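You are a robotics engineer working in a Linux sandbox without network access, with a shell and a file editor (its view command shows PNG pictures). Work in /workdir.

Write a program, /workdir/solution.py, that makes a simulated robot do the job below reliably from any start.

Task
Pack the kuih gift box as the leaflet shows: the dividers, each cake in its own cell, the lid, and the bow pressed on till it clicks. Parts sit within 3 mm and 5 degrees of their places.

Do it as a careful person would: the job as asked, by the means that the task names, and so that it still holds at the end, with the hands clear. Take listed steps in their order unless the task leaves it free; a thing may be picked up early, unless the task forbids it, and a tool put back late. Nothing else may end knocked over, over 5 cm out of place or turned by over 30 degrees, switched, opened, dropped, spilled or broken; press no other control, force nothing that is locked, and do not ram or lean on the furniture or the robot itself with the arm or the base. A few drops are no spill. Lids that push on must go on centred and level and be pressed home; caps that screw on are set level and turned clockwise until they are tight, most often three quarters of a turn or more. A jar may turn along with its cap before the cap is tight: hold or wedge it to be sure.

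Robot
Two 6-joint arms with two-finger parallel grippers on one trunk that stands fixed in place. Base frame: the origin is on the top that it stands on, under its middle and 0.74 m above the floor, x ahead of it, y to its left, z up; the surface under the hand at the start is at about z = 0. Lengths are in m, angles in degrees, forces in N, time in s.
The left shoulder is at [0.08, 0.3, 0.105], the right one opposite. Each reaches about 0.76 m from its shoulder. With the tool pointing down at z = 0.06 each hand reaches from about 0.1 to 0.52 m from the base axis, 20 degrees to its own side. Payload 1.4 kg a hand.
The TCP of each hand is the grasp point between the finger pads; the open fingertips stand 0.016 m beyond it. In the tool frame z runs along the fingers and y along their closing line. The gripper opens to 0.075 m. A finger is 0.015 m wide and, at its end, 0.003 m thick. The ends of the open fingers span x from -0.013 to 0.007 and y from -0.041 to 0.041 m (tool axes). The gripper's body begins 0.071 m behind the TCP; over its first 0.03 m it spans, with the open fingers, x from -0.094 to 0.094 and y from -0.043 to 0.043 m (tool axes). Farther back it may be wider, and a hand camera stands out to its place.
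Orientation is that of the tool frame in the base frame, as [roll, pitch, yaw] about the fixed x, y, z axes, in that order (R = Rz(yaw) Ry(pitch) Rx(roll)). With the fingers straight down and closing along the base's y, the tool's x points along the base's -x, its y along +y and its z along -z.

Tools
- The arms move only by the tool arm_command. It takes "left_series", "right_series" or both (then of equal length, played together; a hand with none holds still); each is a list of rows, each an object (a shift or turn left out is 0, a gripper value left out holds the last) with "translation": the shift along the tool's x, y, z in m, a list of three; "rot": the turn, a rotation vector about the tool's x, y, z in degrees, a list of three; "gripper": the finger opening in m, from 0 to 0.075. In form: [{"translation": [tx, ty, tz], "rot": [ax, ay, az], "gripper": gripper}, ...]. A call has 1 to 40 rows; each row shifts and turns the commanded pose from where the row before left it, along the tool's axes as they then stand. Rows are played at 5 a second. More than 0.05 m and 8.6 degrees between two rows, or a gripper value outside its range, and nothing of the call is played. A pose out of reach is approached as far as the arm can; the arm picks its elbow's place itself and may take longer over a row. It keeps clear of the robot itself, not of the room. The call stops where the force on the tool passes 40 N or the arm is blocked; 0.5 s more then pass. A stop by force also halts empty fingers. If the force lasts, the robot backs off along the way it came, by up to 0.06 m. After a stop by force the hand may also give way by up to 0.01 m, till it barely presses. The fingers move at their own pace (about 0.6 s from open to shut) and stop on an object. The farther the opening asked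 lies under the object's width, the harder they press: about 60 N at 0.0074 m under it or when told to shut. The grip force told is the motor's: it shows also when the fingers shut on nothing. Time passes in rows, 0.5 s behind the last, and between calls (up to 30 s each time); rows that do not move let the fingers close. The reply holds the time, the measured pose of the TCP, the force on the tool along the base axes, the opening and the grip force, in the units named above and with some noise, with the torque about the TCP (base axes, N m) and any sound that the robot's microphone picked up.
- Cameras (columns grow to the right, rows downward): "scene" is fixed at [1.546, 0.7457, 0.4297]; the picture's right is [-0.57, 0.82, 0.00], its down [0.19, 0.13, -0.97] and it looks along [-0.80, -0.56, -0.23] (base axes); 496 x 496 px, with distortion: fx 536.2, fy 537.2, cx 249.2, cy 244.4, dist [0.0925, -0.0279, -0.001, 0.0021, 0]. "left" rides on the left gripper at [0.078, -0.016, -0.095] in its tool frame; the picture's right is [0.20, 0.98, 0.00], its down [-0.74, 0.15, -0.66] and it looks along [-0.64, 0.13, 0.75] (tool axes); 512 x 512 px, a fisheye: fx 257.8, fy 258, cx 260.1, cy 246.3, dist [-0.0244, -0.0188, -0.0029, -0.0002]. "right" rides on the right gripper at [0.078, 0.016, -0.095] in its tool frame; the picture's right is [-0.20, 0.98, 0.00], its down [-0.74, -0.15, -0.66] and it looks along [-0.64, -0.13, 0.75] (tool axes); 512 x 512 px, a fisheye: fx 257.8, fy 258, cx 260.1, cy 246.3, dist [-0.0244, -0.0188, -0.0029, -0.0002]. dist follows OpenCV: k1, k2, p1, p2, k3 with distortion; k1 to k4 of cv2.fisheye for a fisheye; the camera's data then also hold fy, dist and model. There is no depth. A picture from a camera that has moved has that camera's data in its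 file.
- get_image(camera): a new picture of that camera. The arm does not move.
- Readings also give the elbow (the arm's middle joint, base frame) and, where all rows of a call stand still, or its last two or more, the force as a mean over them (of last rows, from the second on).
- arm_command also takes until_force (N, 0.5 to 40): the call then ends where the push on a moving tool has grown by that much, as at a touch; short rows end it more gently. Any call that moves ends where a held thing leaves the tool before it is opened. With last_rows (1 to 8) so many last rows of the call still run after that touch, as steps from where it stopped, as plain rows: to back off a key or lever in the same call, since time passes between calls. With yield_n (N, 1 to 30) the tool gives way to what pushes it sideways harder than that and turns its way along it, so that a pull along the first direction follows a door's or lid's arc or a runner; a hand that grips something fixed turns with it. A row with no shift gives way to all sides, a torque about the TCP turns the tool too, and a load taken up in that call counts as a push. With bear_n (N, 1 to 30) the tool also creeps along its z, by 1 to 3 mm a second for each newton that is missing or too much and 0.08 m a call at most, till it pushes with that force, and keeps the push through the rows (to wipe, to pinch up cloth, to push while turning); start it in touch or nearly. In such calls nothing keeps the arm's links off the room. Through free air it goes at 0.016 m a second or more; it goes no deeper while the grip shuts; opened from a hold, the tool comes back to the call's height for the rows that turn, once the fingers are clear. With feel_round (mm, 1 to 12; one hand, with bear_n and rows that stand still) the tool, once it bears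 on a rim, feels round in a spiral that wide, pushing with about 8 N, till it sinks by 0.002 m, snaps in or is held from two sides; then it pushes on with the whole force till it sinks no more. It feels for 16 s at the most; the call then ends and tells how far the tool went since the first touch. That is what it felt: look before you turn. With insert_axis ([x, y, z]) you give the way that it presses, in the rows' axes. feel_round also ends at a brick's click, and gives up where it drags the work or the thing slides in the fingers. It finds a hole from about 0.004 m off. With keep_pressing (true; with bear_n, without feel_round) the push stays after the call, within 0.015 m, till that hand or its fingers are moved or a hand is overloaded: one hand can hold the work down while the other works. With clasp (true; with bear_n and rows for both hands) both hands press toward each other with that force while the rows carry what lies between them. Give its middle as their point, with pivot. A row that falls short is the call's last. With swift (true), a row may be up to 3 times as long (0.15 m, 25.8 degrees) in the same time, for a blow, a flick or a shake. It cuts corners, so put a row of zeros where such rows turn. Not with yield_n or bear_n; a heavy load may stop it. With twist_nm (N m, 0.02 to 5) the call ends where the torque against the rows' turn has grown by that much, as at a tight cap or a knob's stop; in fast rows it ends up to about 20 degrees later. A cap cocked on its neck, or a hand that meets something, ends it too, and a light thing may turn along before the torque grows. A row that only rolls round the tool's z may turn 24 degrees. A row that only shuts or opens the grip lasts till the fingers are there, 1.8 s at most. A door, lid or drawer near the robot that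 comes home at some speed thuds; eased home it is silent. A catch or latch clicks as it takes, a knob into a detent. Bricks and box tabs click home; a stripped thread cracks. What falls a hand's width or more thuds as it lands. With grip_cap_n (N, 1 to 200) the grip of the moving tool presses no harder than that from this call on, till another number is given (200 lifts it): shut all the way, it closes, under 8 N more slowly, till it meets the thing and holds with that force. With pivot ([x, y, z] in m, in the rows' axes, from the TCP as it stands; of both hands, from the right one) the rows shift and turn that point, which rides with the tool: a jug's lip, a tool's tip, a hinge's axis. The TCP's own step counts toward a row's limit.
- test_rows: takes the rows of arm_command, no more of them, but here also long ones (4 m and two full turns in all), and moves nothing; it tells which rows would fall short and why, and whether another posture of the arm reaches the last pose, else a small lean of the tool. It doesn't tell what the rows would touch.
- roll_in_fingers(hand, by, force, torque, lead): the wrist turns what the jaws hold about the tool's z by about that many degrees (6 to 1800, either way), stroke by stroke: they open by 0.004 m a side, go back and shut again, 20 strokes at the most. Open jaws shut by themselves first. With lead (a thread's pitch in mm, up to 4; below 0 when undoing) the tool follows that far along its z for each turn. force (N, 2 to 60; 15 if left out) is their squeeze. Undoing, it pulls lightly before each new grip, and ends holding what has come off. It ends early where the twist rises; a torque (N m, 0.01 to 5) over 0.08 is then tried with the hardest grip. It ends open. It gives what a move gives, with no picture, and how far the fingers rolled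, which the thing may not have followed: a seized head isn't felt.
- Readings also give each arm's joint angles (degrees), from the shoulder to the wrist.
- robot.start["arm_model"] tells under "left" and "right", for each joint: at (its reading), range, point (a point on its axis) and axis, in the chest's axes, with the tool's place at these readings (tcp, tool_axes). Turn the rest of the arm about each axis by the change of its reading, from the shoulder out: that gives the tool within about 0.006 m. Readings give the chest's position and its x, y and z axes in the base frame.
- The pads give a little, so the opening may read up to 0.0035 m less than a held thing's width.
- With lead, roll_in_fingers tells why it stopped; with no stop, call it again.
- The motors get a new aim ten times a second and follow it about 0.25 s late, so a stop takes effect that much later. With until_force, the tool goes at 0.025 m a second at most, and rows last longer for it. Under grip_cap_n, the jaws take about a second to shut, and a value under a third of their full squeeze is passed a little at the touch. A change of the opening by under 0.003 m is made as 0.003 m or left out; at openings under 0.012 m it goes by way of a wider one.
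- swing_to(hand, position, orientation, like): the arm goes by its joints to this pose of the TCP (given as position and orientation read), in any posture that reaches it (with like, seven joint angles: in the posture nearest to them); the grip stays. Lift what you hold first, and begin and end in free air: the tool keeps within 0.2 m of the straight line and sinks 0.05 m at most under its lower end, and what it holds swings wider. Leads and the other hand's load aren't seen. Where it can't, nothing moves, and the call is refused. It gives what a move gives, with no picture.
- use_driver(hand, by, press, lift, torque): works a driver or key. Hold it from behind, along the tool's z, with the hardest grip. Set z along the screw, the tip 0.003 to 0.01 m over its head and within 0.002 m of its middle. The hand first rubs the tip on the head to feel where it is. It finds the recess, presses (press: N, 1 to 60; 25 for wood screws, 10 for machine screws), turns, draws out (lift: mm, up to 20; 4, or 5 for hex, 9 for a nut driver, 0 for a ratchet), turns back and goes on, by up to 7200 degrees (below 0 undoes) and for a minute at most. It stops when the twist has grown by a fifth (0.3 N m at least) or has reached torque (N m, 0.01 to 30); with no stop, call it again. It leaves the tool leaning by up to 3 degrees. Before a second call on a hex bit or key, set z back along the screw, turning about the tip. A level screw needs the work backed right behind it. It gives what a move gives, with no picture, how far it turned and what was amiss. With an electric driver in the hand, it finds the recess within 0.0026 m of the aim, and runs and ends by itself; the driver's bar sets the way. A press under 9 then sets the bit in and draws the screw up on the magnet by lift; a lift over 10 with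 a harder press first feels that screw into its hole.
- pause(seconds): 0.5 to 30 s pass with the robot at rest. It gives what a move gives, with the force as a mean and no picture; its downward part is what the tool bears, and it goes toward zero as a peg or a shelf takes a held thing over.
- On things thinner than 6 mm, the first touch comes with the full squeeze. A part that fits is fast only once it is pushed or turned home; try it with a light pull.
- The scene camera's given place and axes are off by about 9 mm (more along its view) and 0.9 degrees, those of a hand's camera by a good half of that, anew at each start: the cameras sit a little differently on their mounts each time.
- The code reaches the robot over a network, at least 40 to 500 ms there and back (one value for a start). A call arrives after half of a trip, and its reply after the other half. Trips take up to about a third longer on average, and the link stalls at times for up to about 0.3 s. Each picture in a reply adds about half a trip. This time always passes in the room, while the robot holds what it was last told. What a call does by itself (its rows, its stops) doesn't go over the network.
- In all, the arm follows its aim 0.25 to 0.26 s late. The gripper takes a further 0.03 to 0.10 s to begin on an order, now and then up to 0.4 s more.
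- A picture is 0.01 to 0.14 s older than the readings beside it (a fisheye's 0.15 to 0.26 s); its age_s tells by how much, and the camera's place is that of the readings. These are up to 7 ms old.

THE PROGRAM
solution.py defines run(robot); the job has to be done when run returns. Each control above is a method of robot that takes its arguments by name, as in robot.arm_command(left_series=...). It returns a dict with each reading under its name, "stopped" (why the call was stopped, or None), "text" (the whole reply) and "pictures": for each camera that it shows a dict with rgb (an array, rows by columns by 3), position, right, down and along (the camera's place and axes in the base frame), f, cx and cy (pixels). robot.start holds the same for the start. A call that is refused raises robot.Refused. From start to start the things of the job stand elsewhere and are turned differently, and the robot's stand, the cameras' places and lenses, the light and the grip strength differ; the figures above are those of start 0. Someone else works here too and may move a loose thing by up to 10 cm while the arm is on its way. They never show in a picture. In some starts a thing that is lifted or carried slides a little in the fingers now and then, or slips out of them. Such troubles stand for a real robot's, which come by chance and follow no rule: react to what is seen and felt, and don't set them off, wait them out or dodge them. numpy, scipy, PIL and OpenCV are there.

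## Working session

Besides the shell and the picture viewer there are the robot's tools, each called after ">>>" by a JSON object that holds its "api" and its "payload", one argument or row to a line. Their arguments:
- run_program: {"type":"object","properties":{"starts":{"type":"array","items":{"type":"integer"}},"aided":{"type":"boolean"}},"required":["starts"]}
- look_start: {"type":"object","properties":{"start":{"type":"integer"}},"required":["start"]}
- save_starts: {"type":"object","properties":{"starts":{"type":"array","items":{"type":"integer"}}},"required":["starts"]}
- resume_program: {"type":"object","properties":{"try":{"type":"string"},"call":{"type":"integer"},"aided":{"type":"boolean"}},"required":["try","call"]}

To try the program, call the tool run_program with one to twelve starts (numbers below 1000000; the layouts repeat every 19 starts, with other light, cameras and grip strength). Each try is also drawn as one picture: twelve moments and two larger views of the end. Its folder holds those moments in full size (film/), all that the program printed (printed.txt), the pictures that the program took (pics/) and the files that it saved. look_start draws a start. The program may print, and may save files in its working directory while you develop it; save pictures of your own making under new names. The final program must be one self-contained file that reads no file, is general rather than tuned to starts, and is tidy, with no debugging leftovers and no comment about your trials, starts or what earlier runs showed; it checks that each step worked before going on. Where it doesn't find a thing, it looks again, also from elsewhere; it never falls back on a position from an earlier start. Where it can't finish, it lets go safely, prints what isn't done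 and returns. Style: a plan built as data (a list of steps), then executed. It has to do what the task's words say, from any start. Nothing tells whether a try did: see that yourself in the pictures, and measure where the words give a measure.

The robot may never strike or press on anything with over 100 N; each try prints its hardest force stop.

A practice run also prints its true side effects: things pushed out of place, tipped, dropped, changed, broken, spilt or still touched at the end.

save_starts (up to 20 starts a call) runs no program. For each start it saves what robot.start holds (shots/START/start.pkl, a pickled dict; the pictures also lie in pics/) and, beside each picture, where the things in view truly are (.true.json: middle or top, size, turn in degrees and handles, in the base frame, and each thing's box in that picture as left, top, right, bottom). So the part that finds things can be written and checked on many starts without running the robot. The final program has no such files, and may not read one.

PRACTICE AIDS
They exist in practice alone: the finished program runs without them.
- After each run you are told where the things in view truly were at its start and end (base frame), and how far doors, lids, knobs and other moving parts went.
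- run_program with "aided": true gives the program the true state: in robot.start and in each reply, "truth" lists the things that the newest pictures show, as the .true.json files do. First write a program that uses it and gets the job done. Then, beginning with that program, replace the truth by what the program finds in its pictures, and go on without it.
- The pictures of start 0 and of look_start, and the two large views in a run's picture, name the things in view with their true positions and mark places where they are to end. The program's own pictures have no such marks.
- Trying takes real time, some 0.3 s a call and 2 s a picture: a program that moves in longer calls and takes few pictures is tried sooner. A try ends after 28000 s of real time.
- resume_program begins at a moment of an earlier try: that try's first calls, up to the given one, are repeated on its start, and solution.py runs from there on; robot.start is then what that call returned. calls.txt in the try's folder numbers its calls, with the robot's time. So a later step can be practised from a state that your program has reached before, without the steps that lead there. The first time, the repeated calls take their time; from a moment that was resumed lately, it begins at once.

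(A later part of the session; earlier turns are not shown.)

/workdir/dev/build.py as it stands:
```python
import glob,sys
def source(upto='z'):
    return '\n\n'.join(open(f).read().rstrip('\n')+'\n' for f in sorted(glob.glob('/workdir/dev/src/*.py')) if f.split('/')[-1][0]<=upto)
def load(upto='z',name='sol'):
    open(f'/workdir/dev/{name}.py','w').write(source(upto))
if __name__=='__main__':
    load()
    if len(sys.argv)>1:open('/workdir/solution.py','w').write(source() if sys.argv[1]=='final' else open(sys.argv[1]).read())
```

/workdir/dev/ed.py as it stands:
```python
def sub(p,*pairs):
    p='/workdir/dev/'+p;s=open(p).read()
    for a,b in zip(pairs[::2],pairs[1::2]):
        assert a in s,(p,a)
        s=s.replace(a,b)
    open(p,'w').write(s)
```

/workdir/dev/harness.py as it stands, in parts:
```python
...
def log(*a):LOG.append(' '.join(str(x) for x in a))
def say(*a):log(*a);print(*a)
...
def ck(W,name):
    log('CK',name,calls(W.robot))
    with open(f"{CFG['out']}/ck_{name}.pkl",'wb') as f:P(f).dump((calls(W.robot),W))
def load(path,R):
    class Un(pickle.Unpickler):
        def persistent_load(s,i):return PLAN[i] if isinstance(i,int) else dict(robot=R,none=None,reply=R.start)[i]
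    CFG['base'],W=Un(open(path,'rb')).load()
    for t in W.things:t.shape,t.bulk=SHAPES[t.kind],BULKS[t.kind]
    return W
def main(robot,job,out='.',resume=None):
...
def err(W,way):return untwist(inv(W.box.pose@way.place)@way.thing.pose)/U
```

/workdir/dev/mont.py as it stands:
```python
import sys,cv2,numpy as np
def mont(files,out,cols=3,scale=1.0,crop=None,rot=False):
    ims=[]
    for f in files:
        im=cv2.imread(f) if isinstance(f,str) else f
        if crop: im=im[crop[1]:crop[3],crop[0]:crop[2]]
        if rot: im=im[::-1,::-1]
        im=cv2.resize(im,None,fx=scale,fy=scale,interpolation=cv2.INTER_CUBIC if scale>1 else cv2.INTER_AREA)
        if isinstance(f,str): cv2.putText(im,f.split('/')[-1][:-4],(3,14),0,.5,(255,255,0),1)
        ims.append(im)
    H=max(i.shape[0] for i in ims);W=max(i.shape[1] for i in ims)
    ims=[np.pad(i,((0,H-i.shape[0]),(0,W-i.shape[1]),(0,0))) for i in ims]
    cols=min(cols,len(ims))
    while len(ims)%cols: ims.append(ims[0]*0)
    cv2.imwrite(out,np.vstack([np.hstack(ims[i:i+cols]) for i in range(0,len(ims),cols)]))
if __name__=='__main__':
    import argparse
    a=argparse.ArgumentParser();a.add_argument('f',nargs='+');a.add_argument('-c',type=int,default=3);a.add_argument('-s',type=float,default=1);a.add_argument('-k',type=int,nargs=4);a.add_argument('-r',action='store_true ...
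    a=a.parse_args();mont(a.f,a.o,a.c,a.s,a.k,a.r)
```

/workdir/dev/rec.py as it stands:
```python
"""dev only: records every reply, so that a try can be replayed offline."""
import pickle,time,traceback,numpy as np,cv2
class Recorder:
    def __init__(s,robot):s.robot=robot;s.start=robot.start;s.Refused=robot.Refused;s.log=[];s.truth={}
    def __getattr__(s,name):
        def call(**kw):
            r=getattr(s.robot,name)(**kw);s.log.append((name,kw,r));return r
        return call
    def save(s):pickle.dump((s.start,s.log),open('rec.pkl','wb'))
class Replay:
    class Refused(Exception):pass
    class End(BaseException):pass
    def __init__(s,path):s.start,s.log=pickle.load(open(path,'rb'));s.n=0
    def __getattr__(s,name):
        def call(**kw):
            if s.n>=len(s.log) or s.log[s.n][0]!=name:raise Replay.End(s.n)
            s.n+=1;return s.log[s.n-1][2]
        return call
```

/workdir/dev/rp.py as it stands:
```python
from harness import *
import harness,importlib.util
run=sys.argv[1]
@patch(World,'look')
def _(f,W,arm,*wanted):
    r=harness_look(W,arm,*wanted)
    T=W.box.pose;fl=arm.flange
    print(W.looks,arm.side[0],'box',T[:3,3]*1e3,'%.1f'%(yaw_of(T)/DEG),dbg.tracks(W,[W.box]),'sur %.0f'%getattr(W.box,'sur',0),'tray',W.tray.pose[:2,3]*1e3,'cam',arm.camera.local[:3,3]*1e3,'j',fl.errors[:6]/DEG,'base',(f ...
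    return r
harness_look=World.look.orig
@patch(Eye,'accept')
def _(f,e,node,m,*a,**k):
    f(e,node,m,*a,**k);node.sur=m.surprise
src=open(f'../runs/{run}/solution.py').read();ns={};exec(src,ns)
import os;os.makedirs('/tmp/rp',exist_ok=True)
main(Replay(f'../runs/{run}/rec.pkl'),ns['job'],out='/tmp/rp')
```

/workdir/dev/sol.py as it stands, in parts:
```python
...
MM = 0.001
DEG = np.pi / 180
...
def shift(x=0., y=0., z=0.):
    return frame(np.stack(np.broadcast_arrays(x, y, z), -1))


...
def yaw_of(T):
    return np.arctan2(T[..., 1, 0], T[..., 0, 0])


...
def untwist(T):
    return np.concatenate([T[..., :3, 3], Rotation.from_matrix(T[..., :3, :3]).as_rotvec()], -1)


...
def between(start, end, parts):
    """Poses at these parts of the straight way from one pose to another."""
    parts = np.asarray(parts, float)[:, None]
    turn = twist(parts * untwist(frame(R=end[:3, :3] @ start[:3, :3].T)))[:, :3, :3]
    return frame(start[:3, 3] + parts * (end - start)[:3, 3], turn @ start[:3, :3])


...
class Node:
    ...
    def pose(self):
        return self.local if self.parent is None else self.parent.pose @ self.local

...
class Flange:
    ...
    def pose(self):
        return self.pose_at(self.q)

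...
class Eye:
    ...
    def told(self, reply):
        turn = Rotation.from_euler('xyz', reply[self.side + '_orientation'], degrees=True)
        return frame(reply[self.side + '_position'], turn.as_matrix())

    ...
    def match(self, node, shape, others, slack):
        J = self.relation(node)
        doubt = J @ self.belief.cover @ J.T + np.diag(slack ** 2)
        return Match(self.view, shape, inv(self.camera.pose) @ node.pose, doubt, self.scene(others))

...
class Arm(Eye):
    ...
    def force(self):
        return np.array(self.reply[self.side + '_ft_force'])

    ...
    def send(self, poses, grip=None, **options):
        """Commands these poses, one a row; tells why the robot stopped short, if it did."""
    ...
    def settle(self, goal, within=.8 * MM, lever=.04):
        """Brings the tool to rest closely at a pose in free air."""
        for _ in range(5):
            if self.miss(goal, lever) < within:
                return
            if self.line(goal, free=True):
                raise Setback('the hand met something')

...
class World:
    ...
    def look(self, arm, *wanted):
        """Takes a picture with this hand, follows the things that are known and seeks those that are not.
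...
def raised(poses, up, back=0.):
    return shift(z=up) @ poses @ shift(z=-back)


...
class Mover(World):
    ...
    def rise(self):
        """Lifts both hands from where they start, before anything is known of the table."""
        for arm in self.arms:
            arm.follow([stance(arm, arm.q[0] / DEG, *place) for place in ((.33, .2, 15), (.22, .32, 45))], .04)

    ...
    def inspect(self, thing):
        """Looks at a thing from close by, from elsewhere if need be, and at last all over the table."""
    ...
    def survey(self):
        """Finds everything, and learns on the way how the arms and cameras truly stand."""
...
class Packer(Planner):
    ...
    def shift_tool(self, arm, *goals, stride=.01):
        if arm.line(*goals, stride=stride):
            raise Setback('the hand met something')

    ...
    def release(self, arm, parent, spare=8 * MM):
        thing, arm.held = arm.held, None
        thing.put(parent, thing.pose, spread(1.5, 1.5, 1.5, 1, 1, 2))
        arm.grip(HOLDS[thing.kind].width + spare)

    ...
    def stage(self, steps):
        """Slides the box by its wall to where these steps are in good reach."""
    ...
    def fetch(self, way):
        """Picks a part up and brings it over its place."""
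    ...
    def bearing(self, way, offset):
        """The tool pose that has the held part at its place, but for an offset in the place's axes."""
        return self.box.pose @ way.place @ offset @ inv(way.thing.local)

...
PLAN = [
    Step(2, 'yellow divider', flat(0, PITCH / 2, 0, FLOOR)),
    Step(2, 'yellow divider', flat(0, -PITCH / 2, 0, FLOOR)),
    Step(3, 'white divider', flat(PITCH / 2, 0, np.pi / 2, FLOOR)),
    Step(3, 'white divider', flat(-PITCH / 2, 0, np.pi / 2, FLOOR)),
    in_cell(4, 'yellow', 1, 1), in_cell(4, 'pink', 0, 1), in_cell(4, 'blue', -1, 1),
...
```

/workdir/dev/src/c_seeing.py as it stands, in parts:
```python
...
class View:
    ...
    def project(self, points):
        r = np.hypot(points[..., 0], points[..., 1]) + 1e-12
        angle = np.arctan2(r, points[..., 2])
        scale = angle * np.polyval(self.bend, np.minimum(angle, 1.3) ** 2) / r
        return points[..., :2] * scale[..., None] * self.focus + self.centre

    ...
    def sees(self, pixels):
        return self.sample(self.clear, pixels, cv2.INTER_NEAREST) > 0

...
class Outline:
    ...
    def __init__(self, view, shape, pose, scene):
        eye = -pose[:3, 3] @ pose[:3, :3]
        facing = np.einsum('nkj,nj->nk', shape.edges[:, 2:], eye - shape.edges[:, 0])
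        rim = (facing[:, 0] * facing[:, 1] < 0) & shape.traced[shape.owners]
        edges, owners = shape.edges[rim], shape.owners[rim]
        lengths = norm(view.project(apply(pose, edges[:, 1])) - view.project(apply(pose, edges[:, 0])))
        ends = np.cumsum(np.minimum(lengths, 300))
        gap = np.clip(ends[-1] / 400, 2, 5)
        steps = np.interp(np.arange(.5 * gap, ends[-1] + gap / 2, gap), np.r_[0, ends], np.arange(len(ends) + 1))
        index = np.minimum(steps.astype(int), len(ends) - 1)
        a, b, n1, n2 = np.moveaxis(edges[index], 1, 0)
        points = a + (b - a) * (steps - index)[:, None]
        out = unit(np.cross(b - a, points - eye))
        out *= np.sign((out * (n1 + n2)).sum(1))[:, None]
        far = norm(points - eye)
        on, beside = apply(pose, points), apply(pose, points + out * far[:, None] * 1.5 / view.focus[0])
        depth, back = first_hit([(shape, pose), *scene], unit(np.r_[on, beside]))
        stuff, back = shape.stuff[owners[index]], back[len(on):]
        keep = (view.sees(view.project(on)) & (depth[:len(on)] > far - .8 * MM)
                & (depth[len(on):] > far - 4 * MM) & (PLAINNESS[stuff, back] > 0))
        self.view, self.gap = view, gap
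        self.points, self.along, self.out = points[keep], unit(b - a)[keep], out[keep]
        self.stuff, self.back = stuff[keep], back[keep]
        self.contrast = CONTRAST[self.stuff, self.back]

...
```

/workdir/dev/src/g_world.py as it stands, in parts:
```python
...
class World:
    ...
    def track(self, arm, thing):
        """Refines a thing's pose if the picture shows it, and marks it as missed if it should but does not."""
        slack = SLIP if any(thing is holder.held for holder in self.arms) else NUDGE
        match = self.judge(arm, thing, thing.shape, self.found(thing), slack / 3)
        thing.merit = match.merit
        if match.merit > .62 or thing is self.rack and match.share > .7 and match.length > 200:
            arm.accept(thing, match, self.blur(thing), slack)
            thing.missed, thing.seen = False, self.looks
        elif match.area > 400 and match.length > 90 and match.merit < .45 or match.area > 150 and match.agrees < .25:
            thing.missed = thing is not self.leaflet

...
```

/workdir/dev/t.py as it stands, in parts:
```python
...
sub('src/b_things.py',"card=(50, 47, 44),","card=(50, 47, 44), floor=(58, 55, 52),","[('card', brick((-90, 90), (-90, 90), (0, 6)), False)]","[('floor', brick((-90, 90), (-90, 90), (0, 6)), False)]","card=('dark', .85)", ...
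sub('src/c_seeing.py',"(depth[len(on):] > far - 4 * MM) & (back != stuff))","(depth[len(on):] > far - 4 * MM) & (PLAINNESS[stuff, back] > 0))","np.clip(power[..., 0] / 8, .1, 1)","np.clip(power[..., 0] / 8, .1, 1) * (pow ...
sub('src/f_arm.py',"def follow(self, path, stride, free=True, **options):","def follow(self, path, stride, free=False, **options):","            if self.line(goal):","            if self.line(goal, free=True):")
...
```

View /workdir/dev/v.png

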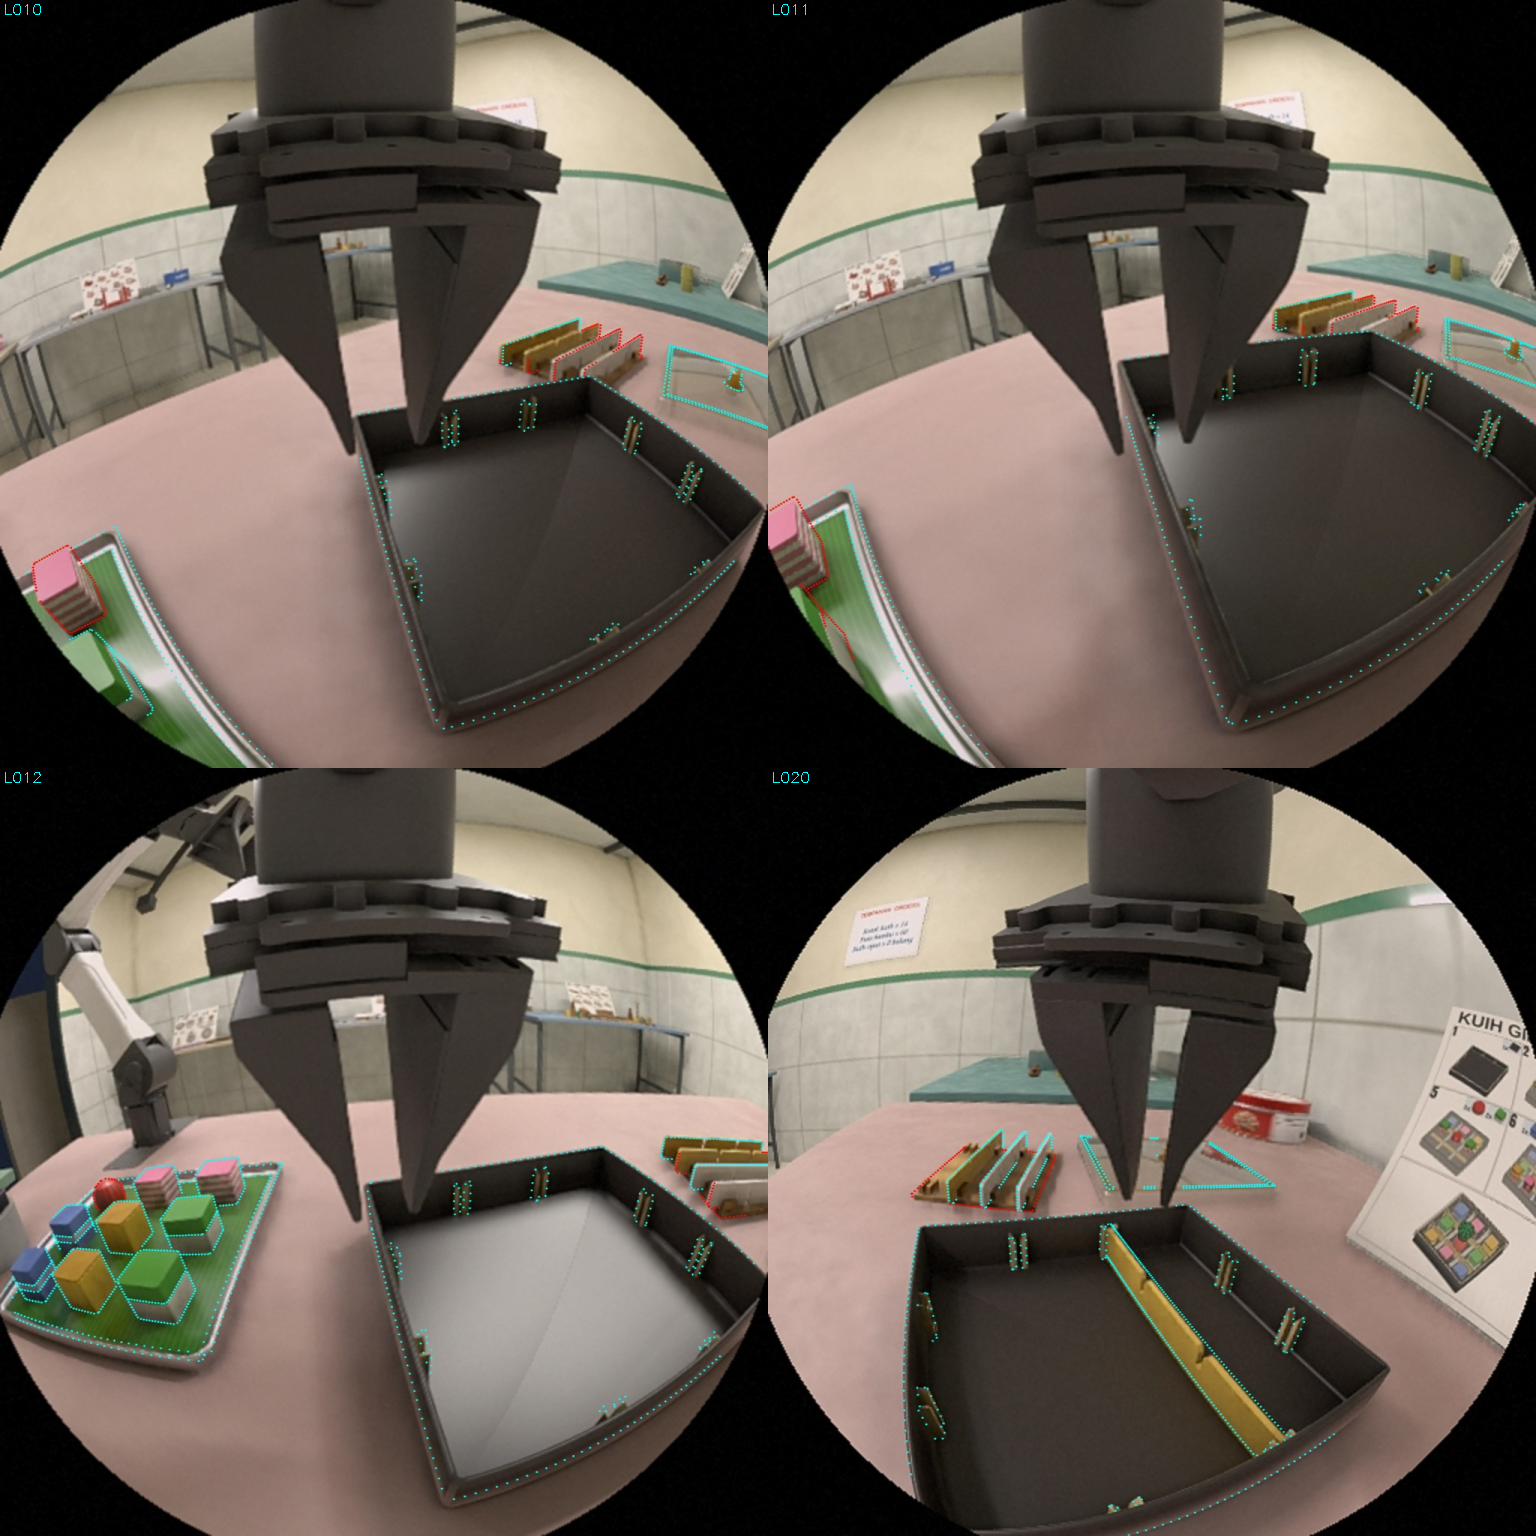

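```bash
cd /workdir/dev; python3 - <<'E'
from ed import sub
sub('src/c_seeing.py',"""        keep = (view.sees(view.project(on)) & (depth[:len(on)] > far - .8 * MM)
""","""        face = np.where(facing[rim][index, :1] > 0, n1, n2)
        mirrors = (stuff == STUFF.index('card')) & (face[:, 2] < .5) & ((face * (eye - points)).sum(1) < .6 * far)
        keep = (view.sees(view.project(on)) & (depth[:len(on)] > far - .8 * MM) & ~mirrors
""")
sub('src/g_world.py',"if match.merit > .62 or thing is self.rack and match.share > .7 and match.length > 200:","if match.merit > .62 or match.share > .7 and match.length > 120:")
E
python3 build.py; python3 rp.py 012_start0 2>&1 | cut -c1-200 | head -23; python3 rp.py 011_start0 2>&1 | cut -c1-200 | sed -n '1p;5p;9,12p'; R=/tmp/rp;python3 rp.py 012_start0 >/dev/null 2>&1; python3 mont.py $R/L011.jpg $R/L020.jpg -c 2 -s 0.75
```

```text
1 l box [489.4  -9.3  -0. ] 148.4  sur 1 tray [0. 0.] cam [  88.4  -16.7 -103.9] j [-0.   0.2 -0.4 -1.6  0.2  0.1] base [ 2.5  0.2 -1.7]
2 l box [496.   -6.8  -0.1] 147.8 box:71/374/3207/138 sur 3 tray [200.5  46. ] cam [  88.6  -16.8 -104.2] j [-0.2  0.1 -0.4 -2.3 -0.2  0.4] base [ 2.4  0.6 -1.7]
3 l box [495.6  -8.6  -0.1] 147.4 box:82/462/2959/135 sur 3 tray [200.   45.9] cam [  88.5  -16.8 -104.3] j [-0.3  0.2 -0.3 -2.7  0.   0.7] base [ 2.2  1.3 -2.3]
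4 l box [495.9  -8.8  -0.1] 147.4 box:83/517/3347/138 sur 0 tray [199.9  46. ] cam [  88.5  -16.8 -104.3] j [-0.3  0.2 -0.4 -2.7  0.   0.8] base [ 2.3  1.4 -2.2]
5 l box [496.   -8.9  -0.1] 147.3 box:69/175/1700/139 sur 0 tray [199.9  46. ] cam [  88.6  -16.7 -104.5] j [-0.3  0.2 -0.4 -2.7 -0.   0.8] base [ 2.3  1.4 -2.3]
6 r box [496.6  -8.2  -0.3] 147.5 box:78/252/1718/136 sur 1 tray [200.2  46. ] cam [ 77.9  18.4 -97.2] j [-0.1  0.3 -0.4 -1.7  0.7  0.4] base [ 2.4 -0.5 -1.1]
7 r box [497.   -7.9  -0.3] 147.6 box:66/268/4031/135 sur 1 tray [200.9  45.7] cam [ 78.   18.4 -97.2] j [-0.   0.3 -0.3 -1.9  0.6  0.5] base [ 1.9 -0.2 -1.8]
8 r box [497.   -7.9  -0.3] 147.6 box:74/258/3343/135 sur 0 tray [200.7  45.6] cam [ 78.   18.3 -97.2] j [ 0.   0.3 -0.4 -1.9  0.6  0.7] base [ 1.8 -0.1 -1.7]
9 r box [497.   -8.1  -0.3] 147.5 box:70/304/3584/136 sur 0 tray [200.8  45.5] cam [ 78.1  18.3 -97.2] j [ 0.1  0.3 -0.4 -1.9  0.7  0.7] base [ 1.8  0.1 -1.7]
staged [497.   -8.1] 147.53675341016228
replay ends at 23
real 8s cpu 9s looks 9 calls 23
1 l box [493.1  -7.9  -0. ] 148.3  sur 1 tray [0. 0.] cam [  88.5  -16.8 -104.1] j [-0.   0.2 -0.3 -2.   0.   0.3] base [ 2.8  0.  -1.7]
5 l box [501.5  -8.1  -0.1] 147.9 box:71/156/1615/138 sur 0 tray [204.4  43.4] cam [  88.7  -16.7 -104.6] j [ 0.2  0.2 -0.3 -2.7 -0.1  0.7] base [ 3.5  0.4 -1.9]
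9 r box [500.4  -9.2  -0.2] 147.6 box:68/300/3596/136 sur 1 tray [203.6  43.7] cam [ 78.3  18.  -97. ] j [ 0.1  0.1 -0.3 -1.6  0.7  0.8] base [ 4.  -0.4 -1.3]
10 l box [500.2  -9.1  -0.3] 147.6  sur 1 tray [203.5  43.7] cam [  88.6  -16.8 -104.7] j [ 0.   0.1 -0.3 -2.6 -0.1  0.8] base [ 3.8  0.1 -2. ]
 File "/workdir/dev/harness.py", line 62, in main
    try:job(W)[ WARN:0@0.015] global loadsave.cpp:275 findDecoder imread_('/tmp/rp/L011.jpg'): can't open/read file: check file path/integrity
Traceback (most recent call last):
  File "/workdir/dev/mont.py", line 19, in <module>
    a=a.parse_args();mont(a.f,a.o,a.c,a.s,a.k,a.r)
                     ~~~~^^^^^^^^^^^^^^^^^^^^^^^^^
  File "/workdir/dev/mont.py", line 8, in mont
    im=cv2.resize(im,None,fx=scale,fy=scale,interpolation=cv2.INTER_CUBIC if scale>1 else cv2.INTER_AREA)
cv2.error: OpenCV(4.12.0) /io/opencv/modules/imgproc/src/resize.cpp:4208: error: (-215:Assertion failed) !ssize.empty() in function 'resize'
```

View /workdir/dev/v.png

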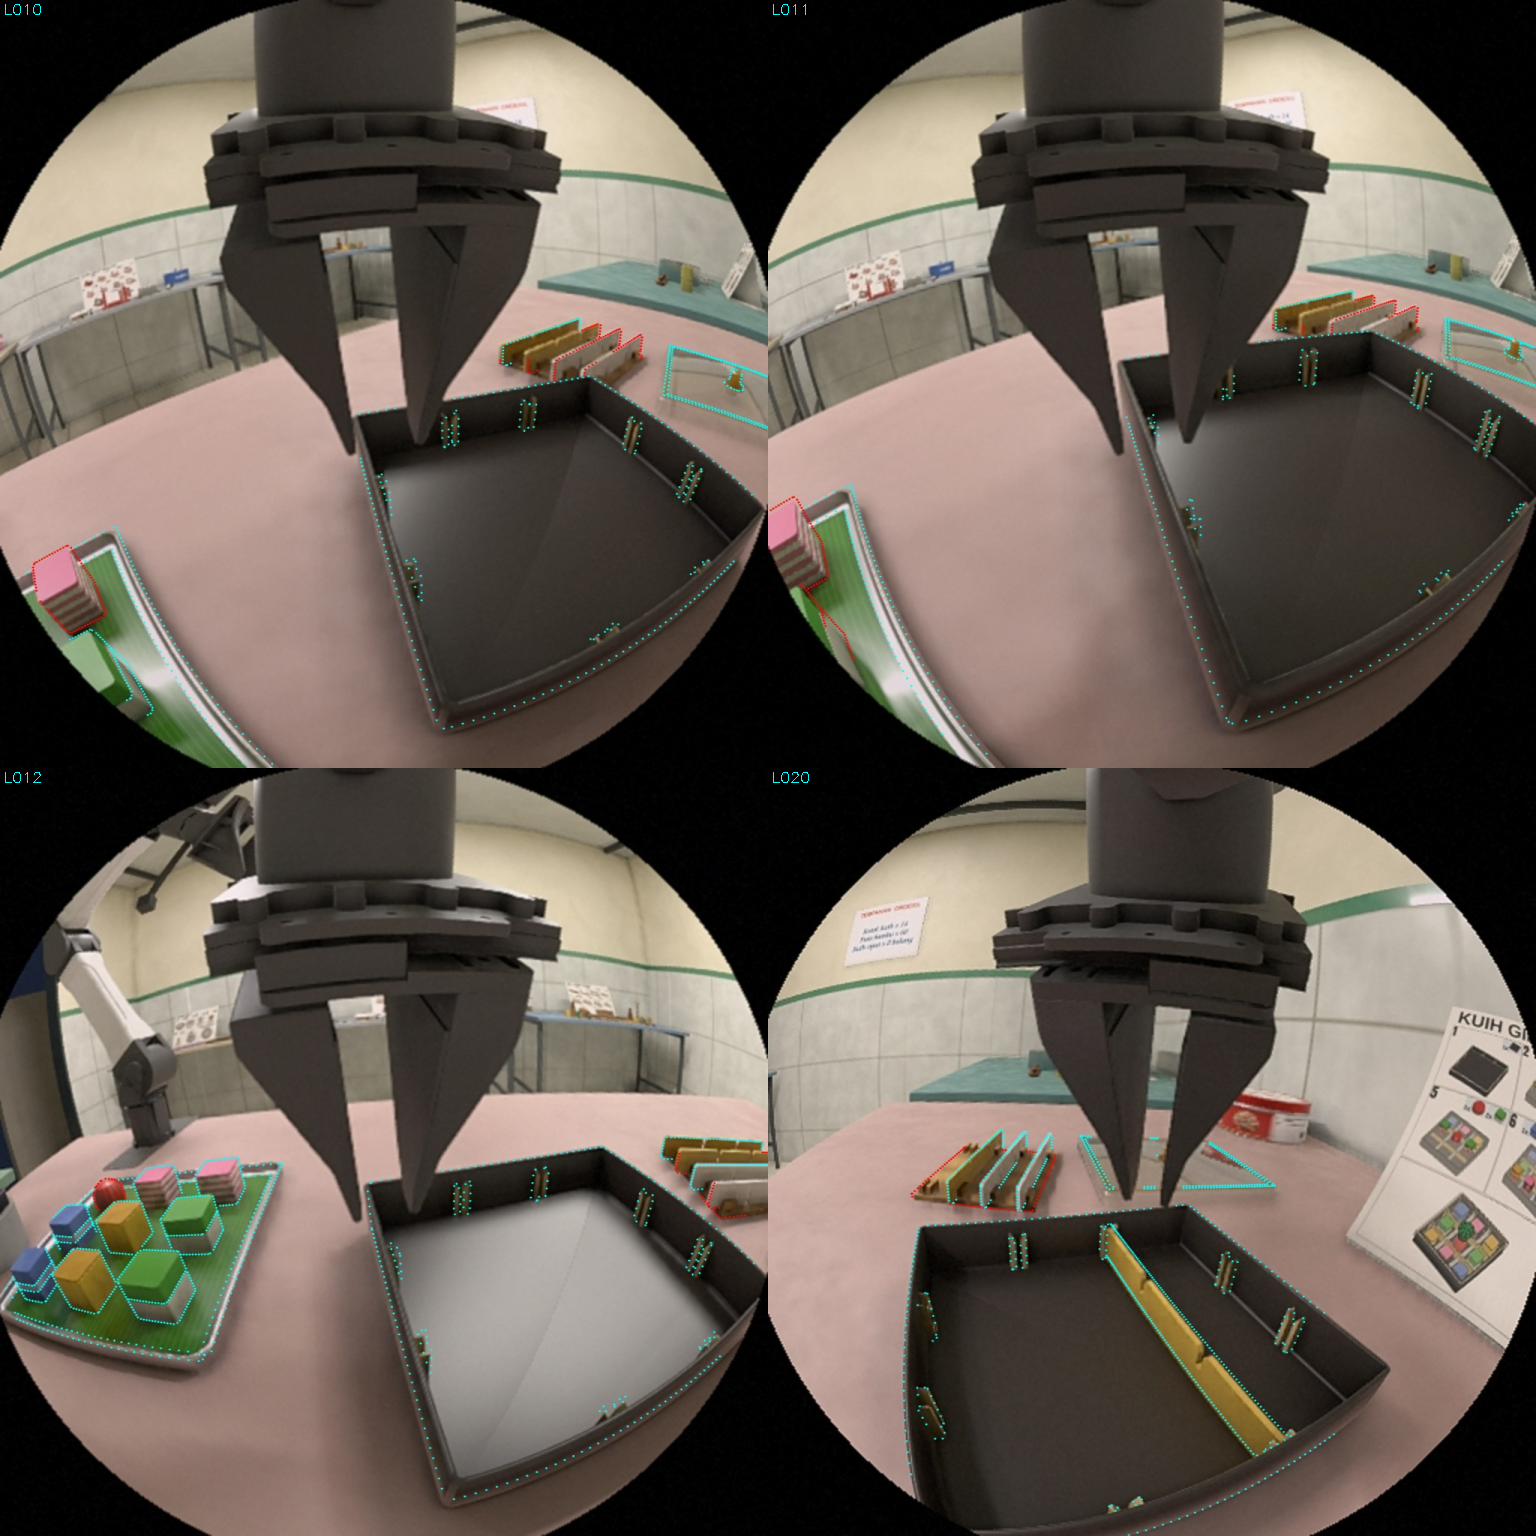

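```bash
cd /workdir/dev; cat sim.py; python3 - <<'E'
import json
t=json.load(open('../shots/0/pics/000_scene.true.json'))['things']
for x in t:
    if x['name'] in('clear lid','ribbon bow'):print(x)
t=json.load(open('../shots/0/pics/000_right.true.json'))['things']
for x in t:
    if x['name'] in('ribbon bow',):print(x)
E
```

```text
"""dev: planning without pictures, things put where they truly are."""
from off import *
import sol
LEAF={}
def layout_truth(s):
    T=[]
    for c in('scene','left','right'):
        for t in json.load(open(f'/workdir/shots/{s}/pics/000_{c}.true.json'))['things']:
            if not any(u['name']==t['name'] and norm(np.subtract(u['centre'],t['centre']))<.01 for u in T):T.append(t)
    return T
if __name__=='__main__':
    for s in range(19):print(s,len(layout_truth(s)),end='; ')
{'name': 'clear lid', 'centre': [0.78, -0.131, 0.016], 'size': [0.194, 0.194, 0.032], 'yaw': -177.0, 'tilt': 0, 'foot_top_z': [0.0, 0.032], 'box': [56, 296, 184, 344]}
{'name': 'ribbon bow', 'centre': [0.137, -0.168, 0.018], 'size': [0.046, 0.046, 0.036], 'yaw': -165.0, 'tilt': 0, 'foot_top_z': [0.0, 0.036], 'box': [260, 247, 275, 260]}
{'name': 'ribbon bow', 'centre': [0.137, -0.168, 0.018], 'size': [0.046, 0.046, 0.036], 'yaw': -165.0, 'tilt': 0, 'foot_top_z': [0.0, 0.036]}
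```

```bash
cd /workdir/dev; cat > x3.py <<'E'
import sys;sys.path.insert(0,'/workdir/dev')
from harness import *
def job(W):
    W.rise();W.survey();ck(W,'s')
    W.stage(PLAN[13:]);say('staged',W.box.pose[:2,3]*1e3,yaw_of(W.box.pose)/DEG)
    for k,step in list(enumerate(PLAN))[13:]:
        ck(W,k)
        way=W.way(step);a=way.arm;log('STEP',k,step.kind,way.arm.side,way.cost,untwist(way.grasp)/U)
        W.fetch(way)
        W.shift_tool(a,W.bearing(way,shift(z=.022)))
        W.look(a,way.thing,W.box);log('err',err(W,way))
        a.settle(W.bearing(way,shift(z=.018)),.7*MM,.1)
        W.look(a,way.thing,W.box);log('err',err(W,way))
        a.settle(W.bearing(way,shift(z=.017)),.7*MM,.1);ck(W,'%dh'%k)
        W.shift_tool(a,W.bearing(way,shift(z=.011)),stride=.004);log('err',err(W,way))
        for i in range(20):
            if a.send((shift(z=-.003 if i<6 else -.006)@a.aim)[None].repeat(3,0)):break
            log('    err',err(W,way))
            if a.force[2]>33:break
        W.look(a,way.thing,W.box);log('err',err(W,way))
        a.send(between(a.aim,a.told(a.reply),[.25,.5,.75,1]))
        W.release(a,W.box,14*MM);W.packed[step]=way.thing
        W.shift_tool(a,raised(a.pose,.05))
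        W.look(way.arm,way.thing,W.box);e=err(W,way)
        W.inspect(way.thing)
        say(k,step.kind,'%.1f'%way.cost,e,err(W,way))
def run(robot):main(robot,job)
E
python3 build.py x3.py
```

```text
(no output)
```

>>> {"api": "run_program", "payload": {
  "starts": [2]
}}

```text
start 2: the program ran to its end; ended at 52 s after 25 calls; force stops 0; side effects: none; picture: runs/014_start2/film.png
truly, at the start (base frame, m): gift box middle [0.315, -0.266, 0.019], turned -40.0 degrees; yellow divider middle [0.115, -0.179, 0.017], turned -11.0 degrees; yellow divider middle [0.121, -0.148, 0.017], turned -11.0 degrees; white divider middle [0.127, -0.117, 0.017], turned -11.0 degrees; white divider middle [0.133, -0.085, 0.017], turned -11.0 degrees; yellow tapioca cake middle [0.552, -0.418, 0.018], turned -82.0 degrees; pink layer cake middle [0.473, -0.369, 0.018], turned -75.0 degrees; blue rice cake middle [0.567, -0.482, 0.018], turned -79.0 degrees; green rice cake middle [0.537, -0.354, 0.018], turned -72.0 degrees; red bean cake middle [0.503, -0.497, 0.017], turned -76.0 degrees; green rice cake middle [0.601, -0.339, 0.018], turned -80.0 degrees; blue rice cake middle [0.632, -0.467, 0.018], turned -73.0 degrees; pink layer cake middle [0.488, -0.433, 0.018], turned -77.0 degrees; yellow tapioca cake middle [0.617, -0.403, 0.018], turned -81.0 degrees; clear lid middle [0.317, 0.087, 0.016], turned 71.0 degrees; ribbon bow middle [0.456, -0.083, 0.018], turned 63.0 degrees
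truly, at the end (base frame, m): gift box middle [0.315, -0.266, 0.019], turned -40.0 degrees; yellow divider middle [0.115, -0.179, 0.017], turned -11.0 degrees; yellow divider middle [0.121, -0.148, 0.017], turned -11.0 degrees; white divider middle [0.127, -0.117, 0.017], turned -11.0 degrees; white divider middle [0.133, -0.085, 0.017], turned -11.0 degrees; yellow tapioca cake middle [0.552, -0.418, 0.018], turned -82.0 degrees; pink layer cake middle [0.473, -0.369, 0.018], turned -75.0 degrees; blue rice cake middle [0.567, -0.482, 0.018], turned -79.0 degrees; green rice cake middle [0.537, -0.354, 0.018], turned -72.0 degrees; red bean cake middle [0.503, -0.497, 0.017], turned -76.0 degrees; green rice cake middle [0.601, -0.339, 0.018], turned -80.0 degrees; blue rice cake middle [0.632, -0.467, 0.018], turned -73.0 degrees; pink layer cake middle [0.488, -0.433, 0.018], turned -77.0 degrees; yellow tapioca cake middle [0.617, -0.403, 0.018], turned -81.0 degrees; clear lid middle [0.264, 0.018, 0.016], turned 70.0 degrees; ribbon bow middle [0.456, -0.083, 0.018], turned 63.0 degrees
staged [ 322.3 -262.3] 140.56667402941642
ry:job(W)
        ~~~^^^
  File "solution.py", line 9, in job
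    W.fetch(way)
    ~~~~~~~^^^^^
  File "/workdir/dev/sol.py", line 1511, in fetch
    self.seize(arm, thing, way.grasp)
    ~~~~~~~~~~^^^^^^^^^^^^^^^^^^^^^^^
  File "/workdir/dev/sol.py", line 1474, in seize
    self.confirm(arm, thing, planned)
    ~~~~~~~~~~~~^^^^^^^^^^^^^^^^^^^^^
  File "/workdir/dev/sol.py", line 1464, in confirm
    raise Setback(f'the {thing.kind} is not where it was')
sol.Setback: the lid is not where it was

real 42s cpu 11s looks 10 calls 25
```

```bash
cd /workdir/dev; sed -n '/CK s/,$p' ../runs/014_start2/log.txt | cut -c1-200
```

```text
CK s 22
staged [ 322.3 -262.3] 140.56667402941642
CK 13 22
STEP 13 lid right 0.36684132168635897 [  1.    3.6  35.  133.1 102.1 -21.1]
  23 t47 l 7 p [248.  229.9 327.7] lag [ 0.2  1.3 -0.8] F [-0.3  0.6  0.1] w15.0 g0.0   miss [ 0.1 -2.5 -0.1] 0.8
  24 t52 r 17 p [314.6  80.5  88.4] lag [ 0.8  1.8 -0.7] F [-1.  -1.8 -0.2] w37.9 g0.0   miss [-0.6 -0.4 -1.2] 0.4
look 10 right lid:0/1668/5085/11  
SETBACK the lid is not where it was
```

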